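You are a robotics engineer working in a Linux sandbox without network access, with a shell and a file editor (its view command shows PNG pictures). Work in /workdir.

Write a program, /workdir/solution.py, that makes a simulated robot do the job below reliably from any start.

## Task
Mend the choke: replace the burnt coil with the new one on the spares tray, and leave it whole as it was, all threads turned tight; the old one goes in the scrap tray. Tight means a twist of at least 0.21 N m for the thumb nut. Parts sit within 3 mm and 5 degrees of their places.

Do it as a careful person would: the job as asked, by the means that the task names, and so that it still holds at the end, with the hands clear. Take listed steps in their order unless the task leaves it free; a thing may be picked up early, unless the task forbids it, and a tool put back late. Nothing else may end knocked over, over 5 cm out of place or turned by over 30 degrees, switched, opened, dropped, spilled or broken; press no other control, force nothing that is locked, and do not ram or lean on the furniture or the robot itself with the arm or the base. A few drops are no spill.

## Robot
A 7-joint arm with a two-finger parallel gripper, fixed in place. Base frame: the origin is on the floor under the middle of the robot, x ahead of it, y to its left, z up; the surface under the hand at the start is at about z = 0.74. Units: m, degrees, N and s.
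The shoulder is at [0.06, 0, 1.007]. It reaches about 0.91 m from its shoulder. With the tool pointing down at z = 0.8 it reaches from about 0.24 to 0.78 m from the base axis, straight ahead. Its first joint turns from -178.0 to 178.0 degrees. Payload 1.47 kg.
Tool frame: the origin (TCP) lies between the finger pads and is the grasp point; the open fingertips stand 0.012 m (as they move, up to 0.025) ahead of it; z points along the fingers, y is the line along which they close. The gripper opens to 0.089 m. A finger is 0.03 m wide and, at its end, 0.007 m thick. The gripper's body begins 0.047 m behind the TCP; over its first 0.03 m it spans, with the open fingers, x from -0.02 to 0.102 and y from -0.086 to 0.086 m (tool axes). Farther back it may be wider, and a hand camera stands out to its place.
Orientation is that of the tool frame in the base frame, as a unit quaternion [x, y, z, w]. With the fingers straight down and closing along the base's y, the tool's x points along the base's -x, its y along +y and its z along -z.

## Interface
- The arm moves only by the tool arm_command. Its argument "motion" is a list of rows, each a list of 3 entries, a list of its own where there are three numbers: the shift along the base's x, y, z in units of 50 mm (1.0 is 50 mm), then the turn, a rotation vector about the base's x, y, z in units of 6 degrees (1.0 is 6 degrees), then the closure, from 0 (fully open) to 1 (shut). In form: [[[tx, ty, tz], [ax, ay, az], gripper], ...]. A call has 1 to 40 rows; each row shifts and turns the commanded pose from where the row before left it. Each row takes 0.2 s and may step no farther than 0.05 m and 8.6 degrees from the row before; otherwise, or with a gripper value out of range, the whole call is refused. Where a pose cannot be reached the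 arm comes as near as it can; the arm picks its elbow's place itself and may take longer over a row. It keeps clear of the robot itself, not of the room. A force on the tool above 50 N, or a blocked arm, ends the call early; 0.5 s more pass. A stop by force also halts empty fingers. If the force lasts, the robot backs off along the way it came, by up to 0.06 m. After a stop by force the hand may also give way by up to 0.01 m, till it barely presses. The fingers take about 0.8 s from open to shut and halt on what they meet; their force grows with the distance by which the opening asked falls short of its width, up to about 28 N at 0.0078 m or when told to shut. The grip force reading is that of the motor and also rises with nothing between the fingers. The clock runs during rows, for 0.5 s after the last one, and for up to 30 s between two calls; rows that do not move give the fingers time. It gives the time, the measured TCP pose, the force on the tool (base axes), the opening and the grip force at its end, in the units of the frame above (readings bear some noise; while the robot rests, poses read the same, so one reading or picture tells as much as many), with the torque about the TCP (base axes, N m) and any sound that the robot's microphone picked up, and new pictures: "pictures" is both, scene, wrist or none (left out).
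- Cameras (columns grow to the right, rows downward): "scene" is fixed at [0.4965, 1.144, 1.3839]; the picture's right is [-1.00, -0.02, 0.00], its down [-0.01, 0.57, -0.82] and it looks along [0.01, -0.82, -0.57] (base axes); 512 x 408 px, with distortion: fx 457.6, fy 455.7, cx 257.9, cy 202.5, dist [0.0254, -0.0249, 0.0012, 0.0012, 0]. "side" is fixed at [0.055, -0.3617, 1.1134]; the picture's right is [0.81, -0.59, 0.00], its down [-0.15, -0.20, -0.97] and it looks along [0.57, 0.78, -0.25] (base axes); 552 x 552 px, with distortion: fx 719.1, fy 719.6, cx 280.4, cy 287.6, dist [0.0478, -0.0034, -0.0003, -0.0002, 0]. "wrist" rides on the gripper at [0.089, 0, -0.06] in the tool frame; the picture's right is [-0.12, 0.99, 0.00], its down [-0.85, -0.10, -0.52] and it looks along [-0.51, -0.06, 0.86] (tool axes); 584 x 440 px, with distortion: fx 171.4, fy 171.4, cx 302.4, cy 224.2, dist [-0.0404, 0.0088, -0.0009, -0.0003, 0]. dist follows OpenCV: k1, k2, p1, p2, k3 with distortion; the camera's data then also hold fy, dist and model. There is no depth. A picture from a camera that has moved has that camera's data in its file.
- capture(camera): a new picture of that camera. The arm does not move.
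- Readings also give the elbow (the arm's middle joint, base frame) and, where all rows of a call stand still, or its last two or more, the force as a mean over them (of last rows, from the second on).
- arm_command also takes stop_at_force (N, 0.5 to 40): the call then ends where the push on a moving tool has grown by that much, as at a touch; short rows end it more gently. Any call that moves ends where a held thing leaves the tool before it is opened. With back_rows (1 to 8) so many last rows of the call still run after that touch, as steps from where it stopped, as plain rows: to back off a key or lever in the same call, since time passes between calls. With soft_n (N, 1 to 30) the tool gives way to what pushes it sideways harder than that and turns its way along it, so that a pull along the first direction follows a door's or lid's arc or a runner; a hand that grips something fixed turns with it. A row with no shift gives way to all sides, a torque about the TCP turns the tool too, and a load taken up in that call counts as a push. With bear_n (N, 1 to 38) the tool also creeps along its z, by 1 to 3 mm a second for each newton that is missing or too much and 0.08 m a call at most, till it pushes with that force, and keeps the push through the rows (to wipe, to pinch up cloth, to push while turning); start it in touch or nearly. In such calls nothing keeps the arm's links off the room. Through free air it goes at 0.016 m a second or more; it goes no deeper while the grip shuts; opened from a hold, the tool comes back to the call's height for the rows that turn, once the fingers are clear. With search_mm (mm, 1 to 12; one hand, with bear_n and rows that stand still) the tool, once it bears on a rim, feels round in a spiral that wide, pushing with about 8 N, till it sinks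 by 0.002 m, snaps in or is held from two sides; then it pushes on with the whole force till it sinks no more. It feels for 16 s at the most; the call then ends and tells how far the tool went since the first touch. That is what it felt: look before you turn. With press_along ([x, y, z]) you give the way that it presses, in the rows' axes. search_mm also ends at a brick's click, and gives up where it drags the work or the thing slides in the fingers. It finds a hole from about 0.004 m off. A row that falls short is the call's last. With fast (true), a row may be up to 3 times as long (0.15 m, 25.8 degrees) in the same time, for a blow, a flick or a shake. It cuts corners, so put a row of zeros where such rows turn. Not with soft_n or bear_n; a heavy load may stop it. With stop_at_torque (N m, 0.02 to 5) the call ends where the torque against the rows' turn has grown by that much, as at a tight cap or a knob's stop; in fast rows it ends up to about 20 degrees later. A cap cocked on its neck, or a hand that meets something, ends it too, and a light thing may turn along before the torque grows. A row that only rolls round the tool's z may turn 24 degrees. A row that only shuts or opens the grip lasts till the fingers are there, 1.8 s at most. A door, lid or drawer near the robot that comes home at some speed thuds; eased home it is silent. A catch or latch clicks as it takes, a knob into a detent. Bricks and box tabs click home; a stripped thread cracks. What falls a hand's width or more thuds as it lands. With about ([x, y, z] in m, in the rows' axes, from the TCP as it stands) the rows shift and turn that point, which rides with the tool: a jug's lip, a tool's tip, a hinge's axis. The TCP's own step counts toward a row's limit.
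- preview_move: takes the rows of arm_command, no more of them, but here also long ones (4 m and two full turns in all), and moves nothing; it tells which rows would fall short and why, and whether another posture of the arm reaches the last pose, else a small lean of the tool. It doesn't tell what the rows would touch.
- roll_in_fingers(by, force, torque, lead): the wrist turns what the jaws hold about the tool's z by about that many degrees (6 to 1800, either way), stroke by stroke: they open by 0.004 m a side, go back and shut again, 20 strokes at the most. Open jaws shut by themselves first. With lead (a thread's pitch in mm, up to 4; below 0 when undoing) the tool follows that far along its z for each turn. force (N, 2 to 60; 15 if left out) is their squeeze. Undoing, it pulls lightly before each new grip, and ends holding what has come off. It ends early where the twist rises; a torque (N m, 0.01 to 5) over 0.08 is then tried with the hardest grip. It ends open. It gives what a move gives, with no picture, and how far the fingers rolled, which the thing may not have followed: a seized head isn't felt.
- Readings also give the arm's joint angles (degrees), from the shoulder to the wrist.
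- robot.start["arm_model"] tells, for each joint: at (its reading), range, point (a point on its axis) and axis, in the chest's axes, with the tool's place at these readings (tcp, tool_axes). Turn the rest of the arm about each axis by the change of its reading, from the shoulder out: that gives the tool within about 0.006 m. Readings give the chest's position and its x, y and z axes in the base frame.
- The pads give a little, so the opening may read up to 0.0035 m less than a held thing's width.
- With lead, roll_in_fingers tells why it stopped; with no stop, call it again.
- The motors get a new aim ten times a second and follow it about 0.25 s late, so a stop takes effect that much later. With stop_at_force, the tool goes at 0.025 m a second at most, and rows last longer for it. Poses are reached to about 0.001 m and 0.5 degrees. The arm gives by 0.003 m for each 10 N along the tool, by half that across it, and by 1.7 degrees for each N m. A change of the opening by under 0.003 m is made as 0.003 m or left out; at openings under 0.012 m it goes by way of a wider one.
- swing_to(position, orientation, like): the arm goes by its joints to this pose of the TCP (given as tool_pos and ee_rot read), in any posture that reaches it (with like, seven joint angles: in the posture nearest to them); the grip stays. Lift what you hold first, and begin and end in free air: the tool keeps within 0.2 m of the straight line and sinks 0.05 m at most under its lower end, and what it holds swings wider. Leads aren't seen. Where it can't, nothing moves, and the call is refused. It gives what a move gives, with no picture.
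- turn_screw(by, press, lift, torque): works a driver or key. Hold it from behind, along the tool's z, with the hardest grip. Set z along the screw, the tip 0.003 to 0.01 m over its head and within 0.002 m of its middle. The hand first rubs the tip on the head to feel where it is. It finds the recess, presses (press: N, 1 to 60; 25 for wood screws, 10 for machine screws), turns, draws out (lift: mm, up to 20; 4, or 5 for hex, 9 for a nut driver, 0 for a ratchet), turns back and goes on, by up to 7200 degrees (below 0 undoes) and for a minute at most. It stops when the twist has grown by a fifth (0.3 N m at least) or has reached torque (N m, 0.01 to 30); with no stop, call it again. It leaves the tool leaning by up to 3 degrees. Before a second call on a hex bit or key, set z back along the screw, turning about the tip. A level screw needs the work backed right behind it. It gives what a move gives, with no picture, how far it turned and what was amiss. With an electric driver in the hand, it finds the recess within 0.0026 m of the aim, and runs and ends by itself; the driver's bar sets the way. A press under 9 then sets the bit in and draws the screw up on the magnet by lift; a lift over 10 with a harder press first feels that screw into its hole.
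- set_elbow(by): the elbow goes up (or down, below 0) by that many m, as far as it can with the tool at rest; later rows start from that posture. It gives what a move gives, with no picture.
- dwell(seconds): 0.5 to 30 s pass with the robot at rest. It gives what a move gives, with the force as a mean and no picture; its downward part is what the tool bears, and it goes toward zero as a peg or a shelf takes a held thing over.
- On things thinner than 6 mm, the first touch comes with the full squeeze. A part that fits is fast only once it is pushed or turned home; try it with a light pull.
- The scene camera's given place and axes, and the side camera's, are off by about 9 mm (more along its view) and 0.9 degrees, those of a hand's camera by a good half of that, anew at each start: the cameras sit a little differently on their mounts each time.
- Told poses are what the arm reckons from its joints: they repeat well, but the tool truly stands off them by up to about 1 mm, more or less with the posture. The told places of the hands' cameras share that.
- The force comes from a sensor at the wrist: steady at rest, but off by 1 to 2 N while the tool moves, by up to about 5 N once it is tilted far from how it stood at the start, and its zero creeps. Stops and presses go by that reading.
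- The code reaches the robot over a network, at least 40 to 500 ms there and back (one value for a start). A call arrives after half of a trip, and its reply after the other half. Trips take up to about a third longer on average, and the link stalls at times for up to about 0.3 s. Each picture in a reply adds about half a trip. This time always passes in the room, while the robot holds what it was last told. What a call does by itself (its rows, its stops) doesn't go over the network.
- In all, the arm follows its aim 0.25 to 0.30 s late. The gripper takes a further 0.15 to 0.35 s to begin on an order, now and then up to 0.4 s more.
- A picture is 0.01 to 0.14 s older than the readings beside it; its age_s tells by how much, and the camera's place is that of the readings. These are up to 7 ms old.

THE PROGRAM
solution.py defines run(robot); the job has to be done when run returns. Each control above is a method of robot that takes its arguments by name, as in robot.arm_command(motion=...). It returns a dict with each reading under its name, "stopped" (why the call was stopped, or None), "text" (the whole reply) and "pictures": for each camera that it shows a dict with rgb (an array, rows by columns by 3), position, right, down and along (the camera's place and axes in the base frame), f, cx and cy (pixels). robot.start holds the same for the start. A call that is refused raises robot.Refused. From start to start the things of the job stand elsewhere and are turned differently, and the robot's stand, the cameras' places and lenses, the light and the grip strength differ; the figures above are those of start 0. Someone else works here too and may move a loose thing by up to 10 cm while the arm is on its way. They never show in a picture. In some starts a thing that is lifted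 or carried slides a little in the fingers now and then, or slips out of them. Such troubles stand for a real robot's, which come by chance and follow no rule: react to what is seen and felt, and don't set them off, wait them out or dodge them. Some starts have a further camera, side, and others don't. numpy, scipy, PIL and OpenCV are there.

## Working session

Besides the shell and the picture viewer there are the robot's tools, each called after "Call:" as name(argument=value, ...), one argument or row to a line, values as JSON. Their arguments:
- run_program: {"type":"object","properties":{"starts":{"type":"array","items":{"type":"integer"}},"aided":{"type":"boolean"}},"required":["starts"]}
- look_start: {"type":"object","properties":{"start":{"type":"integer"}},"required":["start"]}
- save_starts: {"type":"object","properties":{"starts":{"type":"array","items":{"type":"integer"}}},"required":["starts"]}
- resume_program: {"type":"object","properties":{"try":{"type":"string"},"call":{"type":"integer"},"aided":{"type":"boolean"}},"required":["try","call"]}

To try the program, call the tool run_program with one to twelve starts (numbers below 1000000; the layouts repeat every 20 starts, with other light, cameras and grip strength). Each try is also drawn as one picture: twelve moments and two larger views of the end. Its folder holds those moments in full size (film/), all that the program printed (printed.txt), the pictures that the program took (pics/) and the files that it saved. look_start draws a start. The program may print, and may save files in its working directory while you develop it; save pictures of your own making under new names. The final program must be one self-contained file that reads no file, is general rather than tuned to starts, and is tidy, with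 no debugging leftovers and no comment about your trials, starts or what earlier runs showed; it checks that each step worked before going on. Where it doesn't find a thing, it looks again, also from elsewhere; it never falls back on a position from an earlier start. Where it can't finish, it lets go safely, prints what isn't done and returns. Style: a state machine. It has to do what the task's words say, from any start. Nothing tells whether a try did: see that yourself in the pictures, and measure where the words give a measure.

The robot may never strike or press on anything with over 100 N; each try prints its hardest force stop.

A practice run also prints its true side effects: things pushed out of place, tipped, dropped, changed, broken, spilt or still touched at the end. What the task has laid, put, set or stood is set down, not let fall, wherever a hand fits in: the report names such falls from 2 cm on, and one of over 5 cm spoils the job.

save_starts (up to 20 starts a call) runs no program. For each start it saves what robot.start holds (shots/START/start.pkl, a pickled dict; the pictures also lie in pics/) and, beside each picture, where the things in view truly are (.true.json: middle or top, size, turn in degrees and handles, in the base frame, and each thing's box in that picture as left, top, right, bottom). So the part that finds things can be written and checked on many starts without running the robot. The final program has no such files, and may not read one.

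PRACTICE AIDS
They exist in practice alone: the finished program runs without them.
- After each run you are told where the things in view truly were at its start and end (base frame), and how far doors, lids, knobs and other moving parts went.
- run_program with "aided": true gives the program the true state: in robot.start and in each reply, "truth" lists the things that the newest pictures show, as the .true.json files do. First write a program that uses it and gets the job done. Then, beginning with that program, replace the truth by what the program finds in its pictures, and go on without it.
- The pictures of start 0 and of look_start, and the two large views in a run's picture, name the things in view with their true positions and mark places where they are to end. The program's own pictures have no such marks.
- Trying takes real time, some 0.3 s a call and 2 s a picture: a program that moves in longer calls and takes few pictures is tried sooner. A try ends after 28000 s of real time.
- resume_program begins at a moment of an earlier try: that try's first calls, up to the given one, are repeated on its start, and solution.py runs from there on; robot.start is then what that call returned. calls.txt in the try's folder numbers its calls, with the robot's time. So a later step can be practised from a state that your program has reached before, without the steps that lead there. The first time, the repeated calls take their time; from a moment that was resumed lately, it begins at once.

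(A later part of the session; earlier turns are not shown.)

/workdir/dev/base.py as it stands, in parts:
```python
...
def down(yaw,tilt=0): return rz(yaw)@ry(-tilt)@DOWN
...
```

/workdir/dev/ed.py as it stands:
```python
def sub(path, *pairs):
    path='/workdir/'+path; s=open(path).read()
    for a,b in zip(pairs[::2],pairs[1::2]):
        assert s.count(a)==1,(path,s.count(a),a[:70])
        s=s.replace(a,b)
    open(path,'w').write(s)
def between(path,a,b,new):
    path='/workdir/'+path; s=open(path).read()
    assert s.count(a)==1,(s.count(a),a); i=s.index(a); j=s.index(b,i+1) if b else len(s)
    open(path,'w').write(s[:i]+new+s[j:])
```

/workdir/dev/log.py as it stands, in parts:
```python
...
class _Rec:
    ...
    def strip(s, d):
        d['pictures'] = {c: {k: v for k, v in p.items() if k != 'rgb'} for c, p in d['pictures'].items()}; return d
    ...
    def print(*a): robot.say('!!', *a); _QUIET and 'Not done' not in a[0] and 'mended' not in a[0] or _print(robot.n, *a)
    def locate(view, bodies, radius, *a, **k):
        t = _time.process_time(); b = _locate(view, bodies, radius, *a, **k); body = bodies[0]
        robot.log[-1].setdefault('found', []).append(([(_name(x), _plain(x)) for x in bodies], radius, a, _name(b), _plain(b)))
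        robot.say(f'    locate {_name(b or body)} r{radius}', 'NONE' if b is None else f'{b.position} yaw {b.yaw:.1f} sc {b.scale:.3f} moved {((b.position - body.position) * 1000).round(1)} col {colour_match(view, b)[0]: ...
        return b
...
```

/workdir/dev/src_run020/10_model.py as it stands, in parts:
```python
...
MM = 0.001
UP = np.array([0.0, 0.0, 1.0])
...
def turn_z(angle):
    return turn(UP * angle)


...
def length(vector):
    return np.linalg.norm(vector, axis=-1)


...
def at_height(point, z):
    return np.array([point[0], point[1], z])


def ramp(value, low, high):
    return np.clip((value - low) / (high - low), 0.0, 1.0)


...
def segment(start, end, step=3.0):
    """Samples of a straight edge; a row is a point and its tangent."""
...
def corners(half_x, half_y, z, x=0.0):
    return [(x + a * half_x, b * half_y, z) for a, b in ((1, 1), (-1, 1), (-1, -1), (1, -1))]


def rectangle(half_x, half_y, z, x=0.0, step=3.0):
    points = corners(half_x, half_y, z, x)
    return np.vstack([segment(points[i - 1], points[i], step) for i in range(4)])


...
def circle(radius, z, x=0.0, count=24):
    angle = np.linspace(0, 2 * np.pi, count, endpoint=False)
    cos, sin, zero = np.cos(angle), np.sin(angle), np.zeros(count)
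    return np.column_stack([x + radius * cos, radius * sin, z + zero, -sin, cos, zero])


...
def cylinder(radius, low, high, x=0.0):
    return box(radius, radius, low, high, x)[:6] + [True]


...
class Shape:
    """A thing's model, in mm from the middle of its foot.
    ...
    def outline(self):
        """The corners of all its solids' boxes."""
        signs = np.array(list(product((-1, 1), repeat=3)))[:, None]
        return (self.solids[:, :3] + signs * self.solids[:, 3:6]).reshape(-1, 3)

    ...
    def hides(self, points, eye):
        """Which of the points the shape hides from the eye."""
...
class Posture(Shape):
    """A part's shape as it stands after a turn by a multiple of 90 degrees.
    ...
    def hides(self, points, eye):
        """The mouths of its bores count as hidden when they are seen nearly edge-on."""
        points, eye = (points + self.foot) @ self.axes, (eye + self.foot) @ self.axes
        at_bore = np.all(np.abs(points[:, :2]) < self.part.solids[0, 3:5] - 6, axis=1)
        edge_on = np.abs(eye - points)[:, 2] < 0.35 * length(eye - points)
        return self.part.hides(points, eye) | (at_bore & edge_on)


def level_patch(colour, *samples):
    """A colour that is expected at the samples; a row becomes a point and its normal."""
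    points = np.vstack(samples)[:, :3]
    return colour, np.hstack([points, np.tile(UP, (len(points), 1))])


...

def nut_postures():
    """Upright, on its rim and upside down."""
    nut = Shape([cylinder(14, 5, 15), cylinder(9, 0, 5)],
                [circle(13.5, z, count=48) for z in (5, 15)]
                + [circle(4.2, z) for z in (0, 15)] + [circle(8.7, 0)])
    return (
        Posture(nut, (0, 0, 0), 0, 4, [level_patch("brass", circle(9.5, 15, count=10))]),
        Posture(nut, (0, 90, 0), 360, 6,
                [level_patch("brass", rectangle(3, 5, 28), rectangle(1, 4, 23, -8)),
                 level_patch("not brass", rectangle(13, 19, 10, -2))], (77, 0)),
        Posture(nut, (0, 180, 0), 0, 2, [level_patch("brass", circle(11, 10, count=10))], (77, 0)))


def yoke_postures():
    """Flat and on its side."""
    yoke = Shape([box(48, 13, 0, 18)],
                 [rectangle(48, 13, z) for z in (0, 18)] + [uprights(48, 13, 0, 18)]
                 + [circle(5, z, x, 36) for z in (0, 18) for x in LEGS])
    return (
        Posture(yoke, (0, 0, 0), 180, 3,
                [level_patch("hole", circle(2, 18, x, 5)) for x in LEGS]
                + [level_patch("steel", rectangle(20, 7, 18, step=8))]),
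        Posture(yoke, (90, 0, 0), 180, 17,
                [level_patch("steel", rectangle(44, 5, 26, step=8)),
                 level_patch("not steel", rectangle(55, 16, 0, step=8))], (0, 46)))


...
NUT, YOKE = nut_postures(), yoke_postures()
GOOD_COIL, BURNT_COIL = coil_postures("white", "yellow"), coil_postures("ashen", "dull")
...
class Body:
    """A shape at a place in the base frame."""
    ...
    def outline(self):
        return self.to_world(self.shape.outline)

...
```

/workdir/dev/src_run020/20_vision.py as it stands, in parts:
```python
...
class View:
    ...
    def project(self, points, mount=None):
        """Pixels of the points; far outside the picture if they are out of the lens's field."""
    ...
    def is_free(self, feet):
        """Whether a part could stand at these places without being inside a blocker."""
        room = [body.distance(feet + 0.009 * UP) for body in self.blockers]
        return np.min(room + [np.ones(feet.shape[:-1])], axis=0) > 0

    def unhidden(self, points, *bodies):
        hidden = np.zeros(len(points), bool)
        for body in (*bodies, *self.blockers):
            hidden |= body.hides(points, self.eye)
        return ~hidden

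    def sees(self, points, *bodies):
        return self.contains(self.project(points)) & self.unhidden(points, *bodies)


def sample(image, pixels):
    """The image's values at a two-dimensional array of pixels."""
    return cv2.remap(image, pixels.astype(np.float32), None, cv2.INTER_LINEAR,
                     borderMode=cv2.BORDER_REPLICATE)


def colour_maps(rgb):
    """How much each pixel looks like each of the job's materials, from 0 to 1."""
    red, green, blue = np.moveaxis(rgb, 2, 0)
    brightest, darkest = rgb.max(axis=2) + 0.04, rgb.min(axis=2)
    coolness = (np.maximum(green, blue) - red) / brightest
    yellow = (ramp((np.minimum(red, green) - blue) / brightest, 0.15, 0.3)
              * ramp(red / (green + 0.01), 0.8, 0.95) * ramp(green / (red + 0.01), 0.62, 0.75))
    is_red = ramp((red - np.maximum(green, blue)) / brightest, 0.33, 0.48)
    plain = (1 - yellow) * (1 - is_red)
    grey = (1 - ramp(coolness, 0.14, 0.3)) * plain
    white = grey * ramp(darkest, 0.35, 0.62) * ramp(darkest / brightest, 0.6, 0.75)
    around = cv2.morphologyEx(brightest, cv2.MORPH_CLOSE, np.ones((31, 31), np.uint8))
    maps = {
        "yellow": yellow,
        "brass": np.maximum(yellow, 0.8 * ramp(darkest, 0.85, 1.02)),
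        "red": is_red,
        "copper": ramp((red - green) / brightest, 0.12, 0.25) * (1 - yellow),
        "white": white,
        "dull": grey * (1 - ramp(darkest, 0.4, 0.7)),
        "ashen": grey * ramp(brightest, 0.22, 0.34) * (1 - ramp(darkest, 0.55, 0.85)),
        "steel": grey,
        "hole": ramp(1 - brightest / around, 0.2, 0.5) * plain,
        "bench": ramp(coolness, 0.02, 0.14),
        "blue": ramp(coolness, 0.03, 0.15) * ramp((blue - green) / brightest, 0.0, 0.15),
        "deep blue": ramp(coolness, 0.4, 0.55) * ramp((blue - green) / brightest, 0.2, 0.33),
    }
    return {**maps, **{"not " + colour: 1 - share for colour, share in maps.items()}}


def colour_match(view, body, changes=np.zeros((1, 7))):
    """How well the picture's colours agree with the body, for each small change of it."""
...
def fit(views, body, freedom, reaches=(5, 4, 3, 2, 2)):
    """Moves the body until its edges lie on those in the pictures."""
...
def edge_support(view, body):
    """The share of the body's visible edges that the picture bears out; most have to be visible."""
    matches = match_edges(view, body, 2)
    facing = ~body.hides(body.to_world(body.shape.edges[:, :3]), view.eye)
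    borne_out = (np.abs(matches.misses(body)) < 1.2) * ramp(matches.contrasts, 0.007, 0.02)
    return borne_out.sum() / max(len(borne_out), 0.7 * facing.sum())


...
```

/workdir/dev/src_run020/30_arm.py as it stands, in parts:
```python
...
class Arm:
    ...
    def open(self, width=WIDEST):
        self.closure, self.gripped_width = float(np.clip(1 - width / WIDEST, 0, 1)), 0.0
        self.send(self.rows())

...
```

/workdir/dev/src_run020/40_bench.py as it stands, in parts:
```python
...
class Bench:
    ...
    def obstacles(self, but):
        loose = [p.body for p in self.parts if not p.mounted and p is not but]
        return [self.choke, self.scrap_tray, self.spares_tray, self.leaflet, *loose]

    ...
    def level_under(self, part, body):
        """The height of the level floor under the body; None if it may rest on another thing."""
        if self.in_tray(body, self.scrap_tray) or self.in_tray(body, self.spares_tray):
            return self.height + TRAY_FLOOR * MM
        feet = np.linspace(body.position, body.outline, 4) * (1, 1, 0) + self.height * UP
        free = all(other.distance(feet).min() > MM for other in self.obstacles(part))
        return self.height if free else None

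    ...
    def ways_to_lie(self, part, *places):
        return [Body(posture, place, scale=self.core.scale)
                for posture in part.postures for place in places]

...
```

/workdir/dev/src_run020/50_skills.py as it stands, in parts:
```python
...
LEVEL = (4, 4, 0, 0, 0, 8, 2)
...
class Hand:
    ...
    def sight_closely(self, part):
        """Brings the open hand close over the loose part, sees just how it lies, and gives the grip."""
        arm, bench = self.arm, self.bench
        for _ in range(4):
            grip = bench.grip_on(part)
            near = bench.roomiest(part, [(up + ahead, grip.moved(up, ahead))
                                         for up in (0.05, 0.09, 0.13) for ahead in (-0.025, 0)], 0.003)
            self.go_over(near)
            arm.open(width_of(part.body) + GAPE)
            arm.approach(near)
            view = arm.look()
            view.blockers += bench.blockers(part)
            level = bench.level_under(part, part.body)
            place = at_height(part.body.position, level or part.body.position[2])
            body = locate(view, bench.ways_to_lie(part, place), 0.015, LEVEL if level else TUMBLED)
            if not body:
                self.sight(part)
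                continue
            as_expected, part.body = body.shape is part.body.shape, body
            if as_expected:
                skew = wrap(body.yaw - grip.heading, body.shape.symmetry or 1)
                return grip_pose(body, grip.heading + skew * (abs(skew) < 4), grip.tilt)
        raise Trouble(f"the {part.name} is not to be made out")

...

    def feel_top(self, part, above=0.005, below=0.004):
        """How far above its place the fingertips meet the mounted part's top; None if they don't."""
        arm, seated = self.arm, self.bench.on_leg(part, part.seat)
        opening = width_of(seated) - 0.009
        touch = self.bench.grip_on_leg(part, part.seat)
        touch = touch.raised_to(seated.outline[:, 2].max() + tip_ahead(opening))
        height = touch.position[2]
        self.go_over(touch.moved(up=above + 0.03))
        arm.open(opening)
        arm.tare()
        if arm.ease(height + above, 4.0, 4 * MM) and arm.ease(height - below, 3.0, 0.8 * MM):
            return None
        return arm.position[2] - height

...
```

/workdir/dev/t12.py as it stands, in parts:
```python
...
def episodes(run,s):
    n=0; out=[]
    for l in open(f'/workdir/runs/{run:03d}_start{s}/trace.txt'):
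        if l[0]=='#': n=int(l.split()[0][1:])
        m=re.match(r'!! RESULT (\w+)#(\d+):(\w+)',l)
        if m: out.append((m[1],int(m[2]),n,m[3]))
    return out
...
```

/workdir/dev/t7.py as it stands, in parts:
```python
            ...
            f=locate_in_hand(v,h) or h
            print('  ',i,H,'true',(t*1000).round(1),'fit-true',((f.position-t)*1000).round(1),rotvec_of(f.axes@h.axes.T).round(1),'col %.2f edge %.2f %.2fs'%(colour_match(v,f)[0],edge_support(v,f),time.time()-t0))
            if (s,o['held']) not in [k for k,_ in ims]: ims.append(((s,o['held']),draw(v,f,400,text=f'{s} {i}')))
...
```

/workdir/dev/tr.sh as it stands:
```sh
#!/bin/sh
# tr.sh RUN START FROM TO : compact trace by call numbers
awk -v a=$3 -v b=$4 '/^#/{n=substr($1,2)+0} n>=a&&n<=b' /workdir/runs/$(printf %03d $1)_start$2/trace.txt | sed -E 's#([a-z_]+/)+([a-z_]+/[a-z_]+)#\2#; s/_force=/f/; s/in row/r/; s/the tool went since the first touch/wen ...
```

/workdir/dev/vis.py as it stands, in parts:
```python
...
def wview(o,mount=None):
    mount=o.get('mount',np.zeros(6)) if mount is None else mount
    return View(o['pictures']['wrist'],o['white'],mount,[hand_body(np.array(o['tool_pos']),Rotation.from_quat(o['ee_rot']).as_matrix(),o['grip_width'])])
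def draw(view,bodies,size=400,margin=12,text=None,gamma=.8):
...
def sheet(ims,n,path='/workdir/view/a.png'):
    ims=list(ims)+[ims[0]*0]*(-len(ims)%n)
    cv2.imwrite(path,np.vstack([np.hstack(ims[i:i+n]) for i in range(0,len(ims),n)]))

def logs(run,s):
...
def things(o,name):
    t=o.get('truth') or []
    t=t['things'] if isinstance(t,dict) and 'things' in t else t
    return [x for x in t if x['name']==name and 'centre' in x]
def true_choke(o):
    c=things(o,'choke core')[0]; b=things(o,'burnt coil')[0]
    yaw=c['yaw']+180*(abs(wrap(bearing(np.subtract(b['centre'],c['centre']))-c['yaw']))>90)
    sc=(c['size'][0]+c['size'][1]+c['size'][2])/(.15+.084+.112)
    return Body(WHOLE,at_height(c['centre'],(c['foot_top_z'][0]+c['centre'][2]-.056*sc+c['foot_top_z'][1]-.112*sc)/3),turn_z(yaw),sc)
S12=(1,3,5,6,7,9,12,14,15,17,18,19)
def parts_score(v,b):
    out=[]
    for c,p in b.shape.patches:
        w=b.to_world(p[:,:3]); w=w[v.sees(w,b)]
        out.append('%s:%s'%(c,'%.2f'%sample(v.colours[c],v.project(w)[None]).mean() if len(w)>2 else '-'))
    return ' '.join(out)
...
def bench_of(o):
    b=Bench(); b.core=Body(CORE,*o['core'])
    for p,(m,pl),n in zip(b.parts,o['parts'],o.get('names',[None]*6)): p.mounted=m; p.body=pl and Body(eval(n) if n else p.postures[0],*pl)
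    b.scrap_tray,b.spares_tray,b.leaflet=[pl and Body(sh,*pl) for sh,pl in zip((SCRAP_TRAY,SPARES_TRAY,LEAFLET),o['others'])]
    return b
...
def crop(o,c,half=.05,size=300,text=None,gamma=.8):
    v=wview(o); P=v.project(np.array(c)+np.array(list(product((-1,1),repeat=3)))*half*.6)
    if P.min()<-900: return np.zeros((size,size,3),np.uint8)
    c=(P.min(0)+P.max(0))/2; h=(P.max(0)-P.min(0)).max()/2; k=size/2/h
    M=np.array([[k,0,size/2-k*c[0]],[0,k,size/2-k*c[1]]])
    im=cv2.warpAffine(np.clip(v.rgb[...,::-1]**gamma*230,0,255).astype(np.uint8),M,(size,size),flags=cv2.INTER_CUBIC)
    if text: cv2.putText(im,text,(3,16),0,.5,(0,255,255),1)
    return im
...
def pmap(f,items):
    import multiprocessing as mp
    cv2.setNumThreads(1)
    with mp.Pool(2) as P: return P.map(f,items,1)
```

View /workdir/view/a.png

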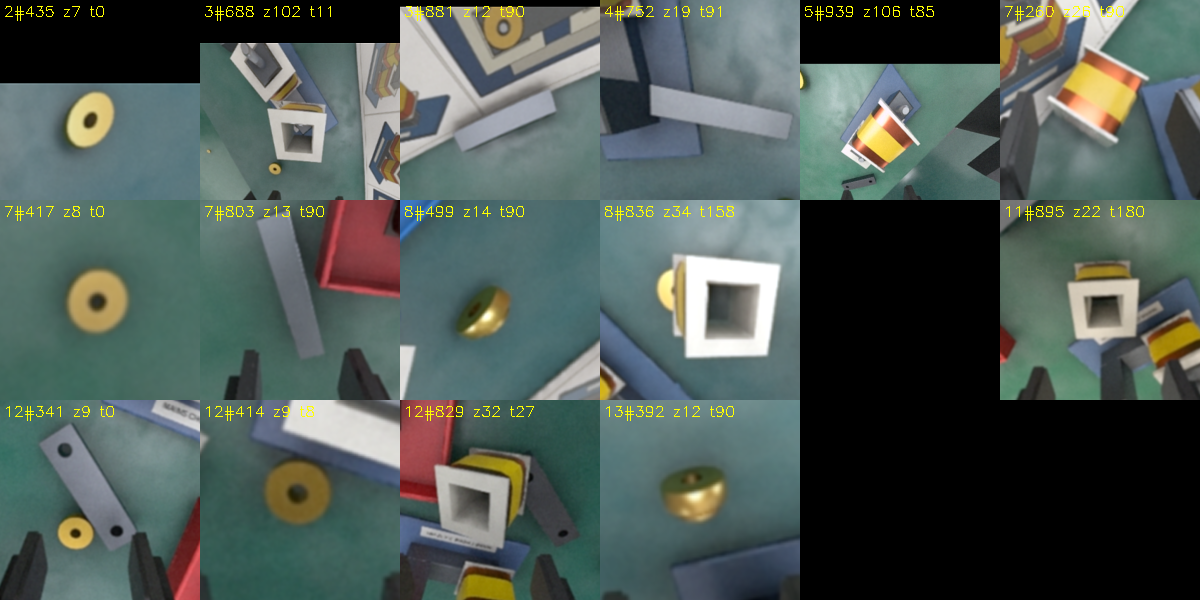

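```bash
cd /workdir && cat > dev/ev.py <<'E'
"""ev.py RUN START FROM TO [max]: very compact events"""
import sys,re
run,s,a,b=map(int,sys.argv[1:5]); mx=int(sys.argv[5]) if len(sys.argv)>5 else 14
n=0; out=[]
for l in open(f'/workdir/runs/{run:03d}_start{s}/trace.txt'):
    if l[0]=='#': n=int(l.split()[0][1:])
    if not a<=n<=b: continue
    m=re.match(r'#\d+ \S+ (\S+) .*p\[(.*?)\] h(\S+) t(\S+),(\S+) j(\S+) F(\S+) .* w(\S+) g\S+ ?(.*)',l)
    f=lambda v:','.join(f'{1000*float(x):.0f}' for x in v)
    if m:
        k=m[1].split('/')[-2:]; st='FORCE' in m[9]
        if k in (['shut','open'],['release','open']) or (k[0]=='approach' and st) or (k[0]=='feel_top' and st):
            out.append(f"#{n} {k[0]} {f(m[2].split(','))} h{float(m[3]):.0f} t{float(m[4]):.0f}"+(f' l{float(m[5]):.0f}' if abs(float(m[5]))>3 else '')+(f' F{m[7]}' if st else f' w{f([m[8]])}'))
    m=re.match(r'\s+locate (\S+) r(\S+) \[(.*?)\] yaw (\S+) sc (\S+) .*col (\S+) edge (\S+)',l)
    if m and m[1]!='CHOKE': out.append(f"#{n} {m[1][0]}{m[1][-2]} r{m[2][1:]} {f(m[3].split())} y{float(m[4]):.0f} {m[6].lstrip('0')}/{m[7].lstrip('0')}")
    if re.match(r'\s+locate \S+ r0.015 NONE',l): out.append(f'#{n} near-NONE')
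    if l.startswith('!!'): out.append('!!'+l[3:].strip().replace('the ','')[-30:])
print(f'[{s}]',' | '.join(out[:mx]))
E
python3 dev/ev.py 21 2 435 470 8; python3 dev/ev.py 21 7 417 480 8; python3 dev/ev.py 21 12 341 375 7;  python3 dev/ev.py 21 12 414 520 22; python3 dev/ev.py 21 7 803 900 24; python3 dev/ev.py 21 13 392 500 20; python3 dev/ev.py 21 8 499 555 14
```

```text
[2] #435 N0 r.02 586,213,747 y22 1.00/1.00 | !!RESULT nut#378:0/101s | #439 N1 r.3 468,300,749 y-73 .97/.76 | #441 N1 r.3 467,298,747 y-70 .99/.88 | #445 N0 r.015 468,292,747 y-2 1.00/.79 | #449 near-NONE | #451 N1 r.3 466,296,744 y-70 .99/.93 | #455 N0 r.015 468,292,747 y-0 1.00/.69
[7] #417 N0 r.02 474,-294,732 y-36 1.00/1.00 | !!RESULT nut#337:0/208s | #423 N1 r.3 486,-306,733 y12 1.00/.68 | #437 N0 r.3 515,-415,731 y-3 1.00/1.00 | #443 N1 r.3 483,-309,731 y4 .98/.72 | #457 N0 r.3 516,-414,734 y-0 1.00/1.00 | #459 N1 r.07 344,-450,765 y-41 .97/.68 | #461 N1 r.07 276,-449,765 y-126 .72/.86
[12] !!DROPPED yoke | #345 Y0 r.3 249,438,738 y-46 1.00/.94 | #347 Y0 r.02 246,441,738 y-46 1.00/.93 | #351 Y0 r.015 248,444,746 y-47 1.00/.98 | #352 approach 251,433,789 h102 t15 F[-0.3,0.6,0.2] | !! hand did not get to its place | #358 Y0 r.02 248,444,746 y-46 1.00/.98
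[12] !!DROPPED thumb nut | #420 N0 r.3 236,559,746 y-3 1.00/1.00 | #422 N0 r.02 236,559,746 y-6 1.00/1.00 | #426 N0 r.015 236,560,746 y-1 .98/1.00 | #430 shut 229,560,778 h10 t20 w26 | #439 release 139,507,778 h81 t20 w36 | #442 N0 r.02 140,514,746 y81 1.00/1.00 | #446 N0 r.02 140,514,746 y81 1.00/1.00 | #450 N0 r.015 139,514,746 y0 1.00/1.00 | #454 shut 139,515,774 h81 t-0 w0 | !!not shut squarely on thumb nut | #460 N0 r.3 197,582,742 y5 .74/1.00 | #462 N0 r.02 196,581,742 y5 1.00/1.00 | #466 N0 r.015 195,582,746 y-0 1.00/1.00 | #471 shut 195,583,774 h50 t0 w26 | !! a part slipped out of fingers | #473 release 160,539,914 h69 t0 w36 | #479 N0 r.3 180,611,742 y-2 1.00/.94 | #481 N0 r.02 180,612,742 y-2 1.00/1.00 | #485 N0 r.015 180,612,742 y-0 1.00/1.00 | #486 approach 172,605,783 h44 t35 F[-0.8,0.5,1.0] | !! hand did not get to its place
[7] !!DROPPED yoke | #809 Y1 r.3 157,-380,733 y-76 .97/.71 | #811 Y1 r.02 155,-380,733 y-75 .79/.73 | #815 Y1 r.015 156,-380,732 y-75 .79/1.00 | #816 approach 156,-378,781 h-91 t5 F[0.3,-0.3,0.9] | #820 shut 156,-379,785 h-91 t5 w0 | !! did not shut squarely on yoke | #826 Y1 r.02 158,-381,732 y-77 .62/.91 | #830 Y1 r.015 158,-380,732 y-77 .80/.94 | #835 shut 160,-377,781 h-93 t15 w19 | #844 release 291,-278,772 h-54 t11 l46 w28 | #847 Y0 r.02 280,-289,732 y-53 1.00/.91 | #851 Y0 r.02 281,-289,732 y-52 1.00/.82 | #855 Y0 r.015 281,-290,732 y-53 1.00/.96 | #860 shut 280,-289,762 h-53 t5 w28 | #869 release 234,-333,763 h-103 t5 w37 | #872 Y0 r.02 234,-335,732 y-103 1.00/.77 | #876 Y0 r.02 234,-335,732 y-103 1.00/.90 | #880 Y0 r.015 234,-335,732 y77 1.00/.89 | #884 shut 235,-335,760 h-103 t0 w28 | !! a part slipped out of fingers | #886 release 234,-334,900 h-102 t0 w37 | #892 Y0 r.02 234,-334,732 y-103 1.00/.88 | #896 Y0 r.015 235,-334,732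 y77 1.00/.89
[13] !!DROPPED thumb nut | #396 N1 r.3 577,256,747 y2 .98/.80 | #400 N1 r.3 598,448,750 y96 .85/.67 | #402 N1 r.3 597,452,746 y6 .96/.88 | #406 N1 r.015 600,452,748 y14 .96/.94 | #411 shut 601,452,778 h6 t0 w28 | #422 release 427,374,772 h46 t62 w36 | #427 N0 r.02 432,377,748 y48 1.00/1.00 | #431 N0 r.02 432,377,748 y48 1.00/1.00 | #435 N0 r.015 432,378,748 y0 1.00/1.00 | #439 shut 432,378,776 h48 t0 w27 | !! a part slipped out of fingers | #441 release 656,283,916 h26 t0 w36 | #447 N0 r.3 628,278,746 y-2 1.00/1.00 | #449 N0 r.02 628,279,746 y0 .95/1.00 | #453 N0 r.015 629,278,748 y-0 1.00/1.00 | #456 shut 628,278,776 h45 t0 w26 | !! a part slipped out of fingers | #458 release 633,279,918 h42 t0 w36 | #464 N0 r.3 583,282,747 y-6 1.00/1.00
[8] #499 N0 r.02 603,324,736 y31 1.00/1.00 | !!RESULT nut#472:1/50s | #517 N1 r.3 417,316,738 y-75 .97/.69 | #523 N1 r.02 413,320,738 y-86 .93/.71 | #527 near-NONE | #539 N1 r.3 606,545,740 y-96 .97/.67 | #541 N1 r.3 416,376,733 y128 .99/.86 | #549 N1 r.3 604,556,737 y-169 .94/.92 | #551 N1 r.02 604,557,737 y-166 .97/.88 | !! no room for hand at thumb nut
```

```bash
cd /workdir && dev/tr.sh 21 7 883 935 150 | grep -A1 shut/ | grep -v '^--'; dev/tr.sh 21 13 438 457 150 | grep -A1 shut/| grep -v '^--';  dev/tr.sh 21 13 838 865 150 | grep -A1 shut/| grep -v '^--'
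```

```text
#884 t1724.2 shut/open 1  p[.2347,-.3349,.7603] h-103.2 t.0,.3 j36 F[.4,.5,.0] M.08 w.0277 g28 
#885 t1725.9 travel/glide 5  p[.2342,-.334,.9006] h-102.3 t.3,.1 j45 F[.3,.3,-.3] M.0 w.0 g20 r 5: the held thing left the tool heard=thud
#901 t1752.7 shut/open 1  p[.2344,-.3334,.7607] h-103.0 t.4,-.1 j37 F[.6,.6,-.0] M.01 w.0277 g28 
#902 t1753.8 travel/glide 5  p[.2336,-.3338,.8703] h-103.1 t.3,-.2 j44 F[.2,.8,.1] M.0 w.0 g23 r 4: the held thing left the tool
#918 t1781.2 shut/open 1  p[.2323,-.3331,.7601] h-101.2 t.0,.3 j37 F[.3,.5,.1] M.03 w.0277 g27 
#919 t1782.7 travel/glide 5  p[.234,-.3353,.9002] h-102.3 t-.0,-.2 j42 F[.8,.5,-.3] M.01 w.0 g21 r 5: the held thing left the tool
#933 t1804.9 shut/open 1  p[.4733,-.294,.7608] h-36.1 t-.1,.0 j-2 F[.4,.5,-.4] M.01 w.0297 g28 
#934 t1807.3 travel/glide 9  p[.4345,-.4346,.9004] h-52.2 t-.1,.1 j-0 F[.1,.6,-1.3] M.01 w.0297 g28 
#439 t859.9 shut/open 1  p[.4323,.3777,.7765] h47.8 t.4,-.3 j-1 F[-.5,.8,-.0] M.01 w.0269 g28 
#440 t863.4 travel/glide 13  p[.6559,.2831,.9158] h25.7 t.2,.1 j-2 F[-.3,.4,.8] M.01 w.0 g23 r 13: the held thing left the tool
#456 t889.6 shut/open 1  p[.6278,.2778,.7761] h44.8 t.3,-.1 j-20 F[-.7,.6,.4] M.01 w.0265 g28 
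#457 t891.2 travel/glide 8  p[.6328,.2788,.918] h41.9 t.2,.1 j-17 F[-.6,.3,1.4] M.01 w.0 g23 r 5: the held thing left the tool
#839 t1614.2 shut/open 1  p[.7027,.1735,.7883] h13.3 t9.9,-.0 j2 F[-.8,.1,.6] M.01 w.048 g28 
#840 t1616.0 travel/glide 8  p[.6977,.1848,.9288] h14.3 t9.8,-.0 j2 F[-.2,.1,.2] M.0 w.0 g21 r 5: the held thing left the tool
#857 t1649.8 shut/open 1  p[.7151,.1961,.7859] h17.8 t15.2,.1 j-1 F[-.6,.2,1.4] M.0 w.048 g28 
#858 t1651.2 travel/glide 8  p[.7112,.2,.9256] h18.3 t15.3,.1 j-1 F[-.5,.0,.1] M.0 w.025 g2 r 5: the held thing left the tool
```

```bash
cd /workdir && cat > dev/ds.py <<'E'
"""Pictures of loose parts with their true poses."""
from vis import *
def build(runs):
    D=[]
    for run in runs:
      for d in glob.glob(f'/workdir/runs/{run:03d}_start*'):
        s=int(d.split('start')[-1]); L=logs(run,s); seen={}
        for i,o in enumerate(L):
            if 'others' not in o or o['others'][2] is None or 'sweep' in o['tag'] or o['held'] is not None: continue
            b=bench_of(o); eye=np.array(o['pictures']['wrist']['position'])
            for name in ('thumb nut','yoke bar','coil','burnt coil'):
                for t in things(o,name):
                    c=np.array(t['centre']); h=c[2]-b.height
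                    if not 0<h<.045 or length((c-o['tool_pos'])[:2])>.2: continue
                    dist=length(c-eye); kind='near' if 'closely' in o['tag'] else 'over'
                    if length((c-o['tool_pos'])[:2])>.085: kind='wide' if kind=='over' else None
                    key=(name,tuple((c/.006).round()),kind); 
                    if not kind or any(length(e-eye)<.03 for e in seen.setdefault(key,[])) or len(seen[key])>=(1 if t['tilt']<3 else 3): continue
                    v=wview(o); v.blockers+=[b.choke]
                    if not v.sees(c+np.array(list(product((-.012,.012),(-.012,.012),(0,))))).all(): continue
                    seen[key].append(eye); D.append(dict(run=run,s=s,n=o['n'],name=name,kind=kind,t=t,h=h,o=o))
    return D
def load(): return pickle.load(open('/workdir/dev/ds.pkl','rb'))
POST={'thumb nut':NUT,'yoke bar':YOKE,'coil':GOOD_COIL,'burnt coil':BURNT_COIL}
def true_posture(d):
    t=d['t']['tilt']; k=round(t/90)
    return (k if d['name']=='thumb nut' else k%2) if abs(t-90*k)<4 else 'lean'
if __name__=='__main__':
    D=build([17,21]); pickle.dump(D,open('/workdir/dev/ds.pkl','wb'))
    from collections import Counter
    print(sorted(Counter(f"{d['name'][:5]}{true_posture(d)}{d['kind'][0]}" for d in D).items()))
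    rng=np.random.default_rng(0); ims=[]
    for k in (0,1,2):
        for kind in ('near','over'):
            S=[d for d in D if d['name']=='thumb nut' and true_posture(d)==k and d['kind']==kind]
            ims+=[crop(d['o'],d['t']['centre'],.03,150,f"{d['s']}#{d['n']}") for d in (S[i] for i in rng.integers(len(S),size=4))]
    sheet(ims,8)
E
python3 dev/ds.py
```

```text
[('burnt0n', 2), ('burnt0o', 27), ('burnt0w', 25), ('coil0n', 78), ('coil0o', 82), ('coil0w', 45), ('coil1n', 18), ('coil1o', 28), ('coil1w', 18), ('coilleann', 9), ('coilleano', 12), ('coilleanw', 5), ('thumb0n', 105), ('thumb0o', 126), ('thumb0w', 95), ('thumb1n', 21), ('thumb1o', 28), ('thumb1w', 17), ('thumb2n', 8), ('thumb2o', 8), ('thumb2w', 6), ('thumbleann', 7), ('thumbleano', 6), ('thumbleanw', 6), ('yoke 0n', 42), ('yoke 0o', 52), ('yoke 0w', 36), ('yoke 1n', 9), ('yoke 1o', 19), ('yoke 1w', 16), ('yoke leann', 3), ('yoke leano', 3)]
```

View /workdir/view/a.png

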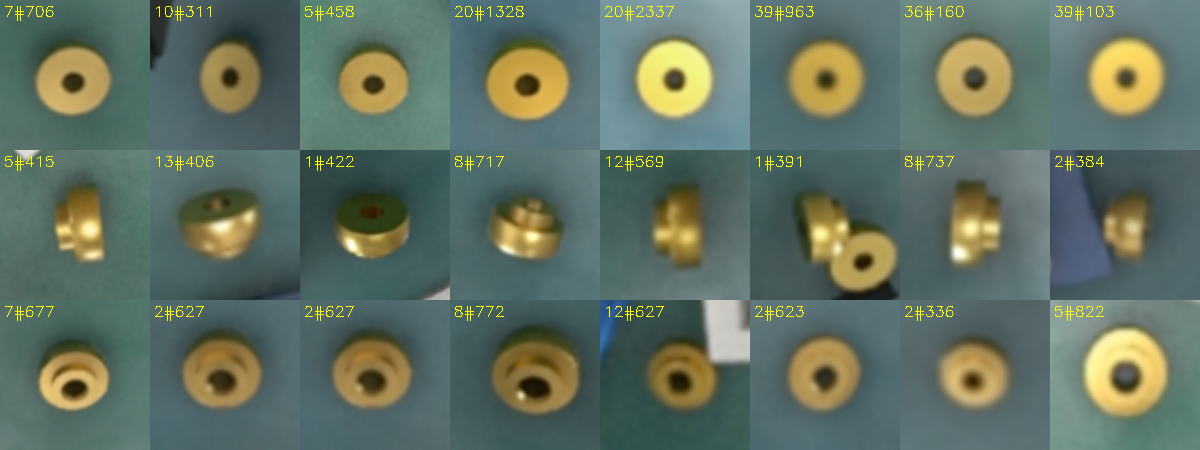

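```bash
cd /workdir && nproc && cat > dev/t13.py <<'E'
"""t13.py NAME KINDS [v]: the finder on the labelled pictures"""
from ds import *
import sol
from collections import Counter,defaultdict
def setup(d):
    o=d['o']; b=bench_of(o); c=np.array(d['t']['centre']); P=POST[d['name']]
    part=min([p for p in b.parts[:5] if p.postures is P and p.body is not None],key=lambda p:length(p.body.position-c))
    v=wview(o); v.blockers+=b.obstacles(part)
    if P is NUT: v.blockers+=[Body(NUT[0],at_height(t['centre'],b.height),scale=1.2) for t in things(o,'thumb nut') if t is not d['t'] and t['centre']!=d['t']['centre']]
    return b,part,v,c
def one(i):
    d=D[i]; b,part,v,c=setup(d); rng=np.random.default_rng(i); place=at_height(c+rng.normal(size=3)*.003,b.height); t0=time.process_time()
    k=true_posture(d)
    if d['kind']=='near':
        level=b.level_under(part,Body(part.postures[k if k!='lean' else 0],place,turn_z(d['t']['yaw']),b.core.scale))
        r=sol.locate(v,b.ways_to_lie(part,at_height(place,level or b.height)),.015,sol.LEVEL if level else sol.TUMBLED)
    else: r=sol.locate(v,b.ways_to_lie(part,place+(.05,.03,0)),.3,sol.TUMBLED)
    if r is None: res='none'
    else:
        e=length((r.outline.mean(0)-c)[:2]); j=part.postures.index(r.shape)
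        res='false' if e>.02 else 'post%d'%j if k not in (j,'lean') else 'off' if e>(.005 if d['kind']=='near' else .012) else 'ok'
    return res,r and (part.postures.index(r.shape),r.position,r.axes,r.scale),time.process_time()-t0,r and (colour_match(v,r)[0],sol.edge_support(v,r))
D=load()
def subset(name,kinds,n=14):
    G=defaultdict(list)
    for i,d in enumerate(D):
        if d['name'].startswith(name) and d['kind'][0] in kinds: G[str(true_posture(d)),d['kind']].append(i)
    return {k:(v[::len(v)//n] if k[0]=='0' and len(v)>n else v) for k,v in sorted(G.items())}
def main(name,kinds,size=150):
    G=subset(name,kinds); I=sum(G.values(),[]); R=dict(zip(I,pmap(one,I))); ims=[]
    for k,v in G.items():
        q=[R[i][3] for i in v if R[i][0]=='ok']
        print(*k,dict(Counter(R[i][0] for i in v)),'%.1fs'%np.mean([R[i][2] for i in v]),np.median(q,axis=0).round(2) if q else '')
        for i in [i for i in v if R[i][0]!='ok'][:4]:
            d=D[i]; txt=f"{i} {R[i][0]}"; r=R[i][1]
            ims.append(draw(wview(d['o']),Body(POST[d['name']][r[0]],*r[1:]),size,5,txt) if r else crop(d['o'],d['t']['centre'],.03 if name=='t' else .07,size,txt))
    if ims: sheet(ims[:24],1200//size)
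if __name__=='__main__': main(sys.argv[1],sys.argv[2])
E
python3 dev/t13.py t now
```

```text
2
0 near {'ok': 14, 'none': 1} 0.6s [1. 1.]
0 over {'ok': 14} 1.0s [1. 1.]
0 wide {'ok': 16} 1.0s [1. 1.]
1 near {'off': 2, 'ok': 14, 'none': 3, 'post0': 2} 0.6s [0.99 0.95]
1 over {'none': 3, 'false': 5, 'ok': 17, 'post0': 2, 'post2': 1} 1.3s [0.99 0.91]
1 wide {'ok': 10, 'none': 4, 'post0': 3} 1.5s [0.98 0.86]
2 near {'ok': 6, 'post0': 2} 0.6s [0.95 0.87]
2 over {'ok': 4, 'post0': 4} 1.3s [1.   0.94]
2 wide {'ok': 4, 'post0': 1, 'none': 1} 1.0s [0.99 0.9 ]
lean near {'off': 1, 'ok': 4, 'none': 2} 0.5s [0.98 0.89]
lean over {'ok': 4, 'false': 2} 1.0s [1.  0.9]
lean wide {'none': 1, 'ok': 5} 1.2s [1. 1.]
```

View /workdir/view/a.png

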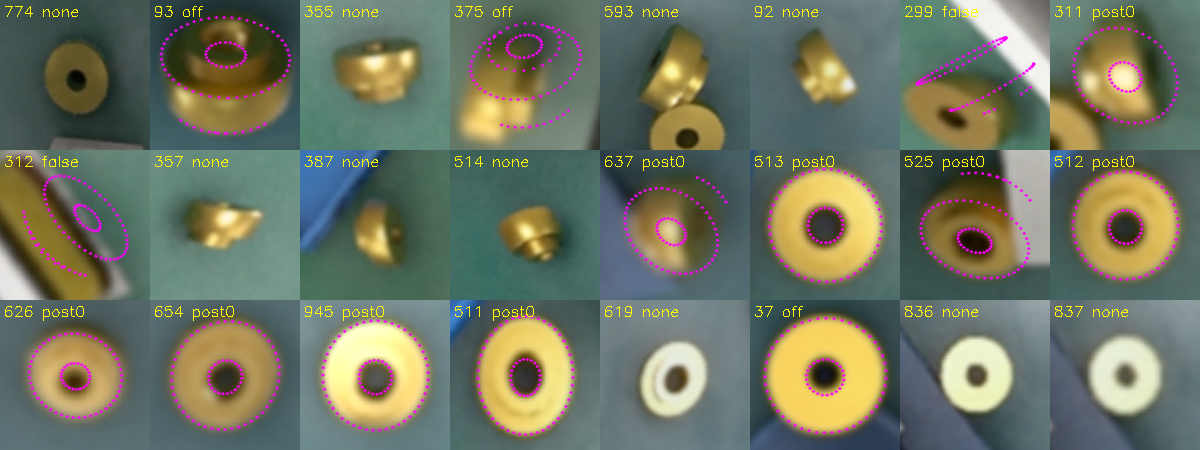

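```bash
cd /workdir/dev && python3 - <<'E'
from t13 import *
for i in (836,837,619,774):
    d=D[i]; b,part,v,c=setup(d); P=v.project(c+circle(9,7.5,count=8)[:,:3]*MM); print(i,d['t']['tilt'],round(d['h'],4),sample(v.rgb,P[None]).mean(1).round(2),v.is_free(at_height(c,b.height)),v.unhidden(c[None]+.008*UP))
for i in (355,92,357,514,387):
    d=D[i]; b,part,v,c=setup(d); R=[]
    for y in range(0,360,20):
        t=fit([v],Body(NUT[1],at_height(c,b.height),turn_z(y),b.core.scale),LEVEL); R.append((colour_match(v,t)[0]*edge_support(v,t),t))
    t=max(R,key=lambda r:r[0])[1]; print(i,'%.2f %.2f'%(colour_match(v,t)[0],edge_support(v,t)),parts_score(v,t),((t.position-c)*1000).round()[:2],v.is_free(at_height(c,b.height)),v.unhidden(c[None]+.008*UP))
E
```

```text
836 8 0.0085 [[1.04 1.07 0.82]] True [ True]
837 8 0.0085 [[1.01 1.04 0.88]] True [ True]
619 180 0.0071 [[0.97 0.99 0.83]] True [ True]
774 0 0.0072 [[0.34 0.28 0.11]] True [False]
355 0.98 0.66 brass:0.96 not brass:1.00 [-1. -0.] True [ True]
92 0.96 0.81 brass:0.92 not brass:1.00 [-2. -3.] True [ True]
357 0.96 0.86 brass:0.93 not brass:0.99 [ 2. -2.] True [ True]
514 0.95 0.99 brass:0.91 not brass:0.98 [2. 1.] True [ True]
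387 0.97 0.88 brass:0.98 not brass:0.96 [ 1. -2.] True [ True]
```

```bash
cd /workdir/dev && python3 - <<'E'
from ed import *
between('src/10_model.py','def nut_postures','def yoke_postures','''def nut_postures():
    """Upright, on its rim and upside down."""
    nut = Shape([cylinder(14, 5, 15), cylinder(9, 0, 5)],
                [circle(13.5, z, count=48) for z in (5, 15)]
                + [circle(4.2, 15), circle(4.8, 0), circle(8.7, 0)])
    bore, halo = level_patch("hole", circle(1.5, 15, count=5)), level_patch("not brass", circle(19, 10))
    return (
        Posture(nut, (0, 0, 0), 0, 4, [level_patch("brass", circle(9.5, 15, count=10)), bore, halo]),
        Posture(nut, (0, 90, 0), 360, 6,
                [level_patch("brass", rectangle(3, 3, 28), rectangle(3, 9, 24.5)),
                 level_patch("brass", rectangle(1, 5, 23, -8)),
                 level_patch("not brass", rectangle(11, 18, 14, -2.5)),
                 level_patch("not brass", corners(1.5, 13, 14, -10))], (77, 0)),
        Posture(nut, (0, 180, 0), 0, 2,
                [level_patch("brass", circle(11, 10, count=10)), bore, halo], (77, 0)))


''')
sub('src/20_vision.py','''    yellow = (ramp((np.minimum(red, green) - blue) / brightest, 0.15, 0.3)
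''','''    warmth = (np.minimum(red, green) - blue) / brightest
    yellow = (ramp(warmth, 0.15, 0.3)
''','''np.maximum(yellow, 0.8 * ramp(darkest, 0.85, 1.02))''','''np.maximum(yellow, 0.9 * ramp(darkest + 1.5 * warmth, 0.87, 1.05))''',
'''"hole": ramp(1 - brightest / around, 0.2, 0.5) * plain,''','''"hole": ramp(1 - brightest / around, 0.2, 0.5),''',
'''    plain = (1 - yellow) * (1 - is_red)
    grey = (1 - ramp(coolness, 0.14, 0.3)) * plain
''','''    grey = (1 - ramp(coolness, 0.14, 0.3)) * (1 - yellow) * (1 - is_red)
''')
E
python3 t13.py t now
```

```text
0 near {'ok': 14, 'none': 1} 0.6s [1. 1.]
0 over {'ok': 14} 1.2s [1. 1.]
0 wide {'ok': 16} 1.2s [1. 1.]
1 near {'ok': 17, 'none': 2, 'off': 1, 'post0': 1} 0.6s [0.94 0.96]
1 over {'ok': 28} 1.5s [0.98 0.93]
1 wide {'ok': 17} 1.8s [0.97 0.88]
2 near {'ok': 7, 'post0': 1} 0.6s [0.98 0.87]
2 over {'ok': 4, 'post0': 4} 1.4s [1.  0.9]
2 wide {'ok': 4, 'post0': 2} 1.2s [1.   0.85]
lean near {'off': 1, 'ok': 6} 0.6s [0.97 1.  ]
lean over {'ok': 6} 1.3s [0.98 1.  ]
lean wide {'ok': 6} 1.4s [0.99 1.  ]
```

```bash
cd /workdir/dev && python3 t13.py y now && cp ../view/a.png ../view/y.png && python3 t13.py c now && cp ../view/a.png ../view/c.png && python3 t13.py b ow && python3 -c "
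import cv2,numpy as np
cv2.imwrite('../view/a.png',np.vstack([cv2.imread('../view/y.png')[:300],cv2.imread('../view/c.png')[:300],cv2.imread('../view/a.png')[:150]]))"
```

```text
0 near {'ok': 14} 0.7s [1.  0.9]
0 over {'ok': 16, 'none': 2} 4.0s [1.   0.97]
0 wide {'false': 2, 'ok': 15, 'none': 1} 3.9s [1.   0.93]
1 near {'ok': 5, 'none': 3, 'off': 1} 0.5s [0.8  0.94]
1 over {'none': 15, 'ok': 1, 'false': 3} 4.1s [0.96 0.93]
1 wide {'ok': 5, 'none': 11} 4.3s [0.97 0.83]
lean near {'none': 3} 0.5s 
lean over {'none': 2, 'false': 1} 3.0s 
0 near {'ok': 16} 0.2s [0.85 0.96]
0 over {'ok': 17} 1.2s [0.84 0.95]
0 wide {'ok': 13, 'none': 2} 1.3s [0.93 0.91]
1 near {'ok': 17, 'none': 1} 0.4s [1.   0.84]
1 over {'ok': 23, 'off': 2, 'none': 3} 1.3s [0.97 0.83]
1 wide {'ok': 13, 'false': 1, 'none': 4} 1.2s [0.94 0.87]
lean near {'none': 5, 'ok': 4} 0.3s [0.85 0.92]
lean over {'ok': 9, 'none': 3} 0.9s [0.85 0.86]
lean wide {'ok': 2, 'none': 3} 0.9s [0.83 0.91]
0 over {'ok': 20, 'none': 7} 3.1s [0.8  0.98]
0 wide {'ok': 25} 3.5s [0.91 0.95]
```

View /workdir/view/a.png

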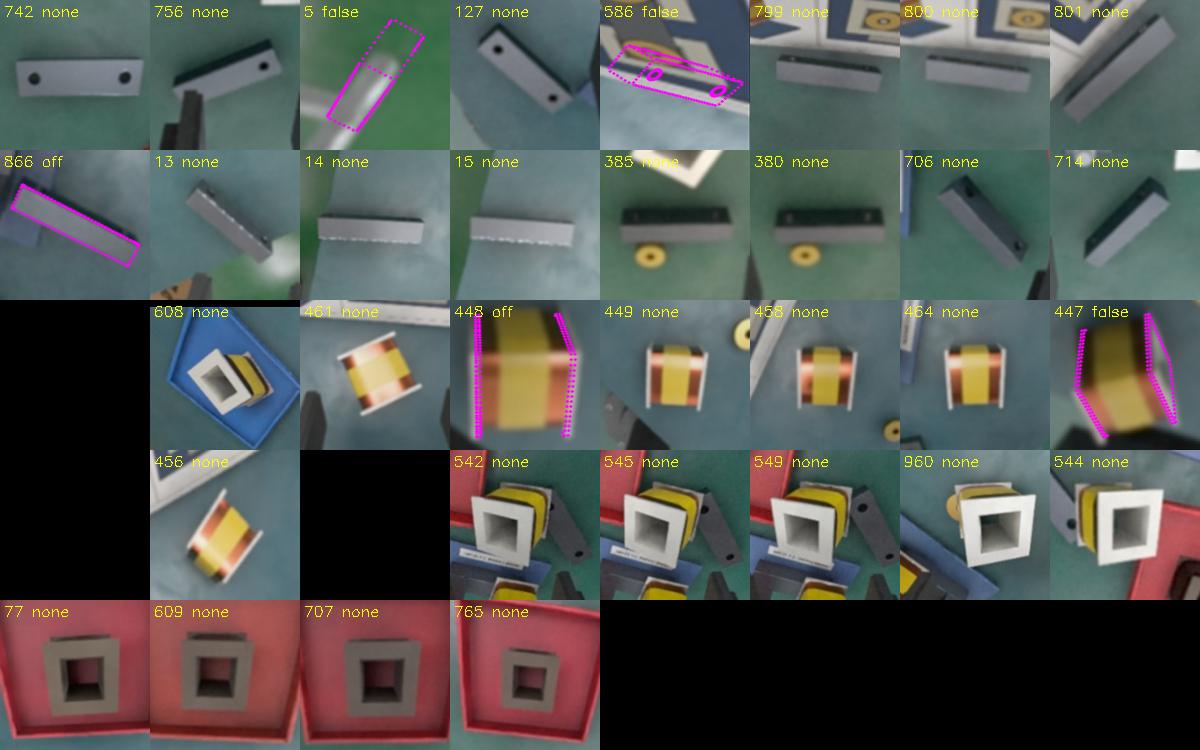

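```bash
cd /workdir/dev && python3 - <<'E'
from ed import *
sub('src/10_model.py','''                [level_patch("steel", rectangle(44, 5, 26, step=8)),
                 level_patch("not steel", rectangle(55, 16, 0, step=8))], (0, 46)))''','''                [level_patch("steel", rectangle(42, 3, 26, step=8))]
                + [level_patch("border", segment((-48, y, 26), (48, y, 26), 10)) for y in (-9, 9)]
                + [level_patch("border", segment((x, -6, 26), (x, 6, 26), 4)) for x in (-48, 48)],
                (0, 46)))''')
sub('src/20_vision.py','''        "steel": grey,
''','''        "steel": grey * (1 - ramp(slope, 0.008, 0.02)) * (1 - ramp(darkest, 0.75, 0.95)),
        "border": cv2.blur(cv2.dilate(ramp(slope, 0.006, 0.02), None), (3, 3)),
''','''    maps = {
''','''    slope = length(np.dstack(np.gradient(np.sqrt(rgb + 0.05), axis=(0, 1))))
    maps = {
''')
E
python3 t13.py y now; python3 - <<'E'
from t13 import *
for i in (742,127,799,801,385,706,714,13,449,458,464,461,456,608,77,609,707):
    d=D[i]; b,part,v,c=setup(d); R=[]; k=true_posture(d)
    for y in (0,90):
        t=fit([v],Body(part.postures[k],at_height(c,d['t']['foot_top_z'][0]),turn_z(d['t']['yaw']+y),b.core.scale),LEVEL); R.append((colour_match(v,t)[0]*edge_support(v,t),t))
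    t=max(R,key=lambda r:r[0])[1]; print(i,'%.2f %.2f'%(colour_match(v,t)[0],edge_support(v,t)),parts_score(v,t).replace(':0.',' .'),v.is_free(at_height(c,b.height)),[j for j,x in enumerate(v.blockers) if x.hides(c[None],v.eye)[0]])
E
```

```text
0 near {'ok': 14} 0.6s [0.99 0.91]
0 over {'ok': 17, 'post1': 1} 2.9s [0.99 0.96]
0 wide {'ok': 17, 'none': 1} 2.9s [0.99 0.92]
1 near {'ok': 8, 'none': 1} 0.4s [0.99 0.98]
1 over {'ok': 18, 'none': 1} 3.3s [0.99 1.  ]
1 wide {'ok': 7, 'none': 7, 'off': 2} 3.5s [1.   0.96]
lean near {'none': 3} 0.3s 
lean over {'none': 2, 'false': 1} 2.4s 
742 1.00 0.77 hole:1.00 hole:1.00 steel .99 True []
127 1.00 0.79 hole:1.00 hole:1.00 steel:1.00 True []
799 0.99 0.99 steel .97 border:1.00 border:1.00 border:1.00 border:1.00 True []
801 0.99 0.98 steel .95 border:1.00 border:1.00 border:1.00 border:1.00 True []
385 0.99 0.84 steel .93 border:1.00 border:1.00 border:1.00 border:1.00 True []
706 1.00 0.97 steel .99 border:1.00 border:1.00 border .99 border:1.00 True []
714 1.00 0.83 steel:1.00 border:1.00 border:1.00 border:1.00 border:1.00 True []
13 1.00 0.84 steel:1.00 border:1.00 border:1.00 border:1.00 border:1.00 True []
449 0.88 0.64 yellow .99 copper .91 copper .74 True []
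458 0.86 0.64 yellow .98 copper .65 copper .98 False []
464 0.79 0.62 yellow .94 copper .57 copper .87 True []
461 0.73 0.58 yellow .93 copper .56 copper .70 False []
456 0.71 0.67 yellow .83 copper .60 copper .67 False []
608 0.90 0.89 white:1.00 yellow .44 not white .87 not white:1.00 True []
77 0.70 0.97 ashen:1.00 dull:1.00 not ashen .86 not ashen:- True []
609 0.80 0.94 ashen:1.00 dull .99 not ashen .93 not ashen .84 True []
707 0.72 0.92 ashen:1.00 dull:1.00 not ashen .97 not ashen:- True []
```

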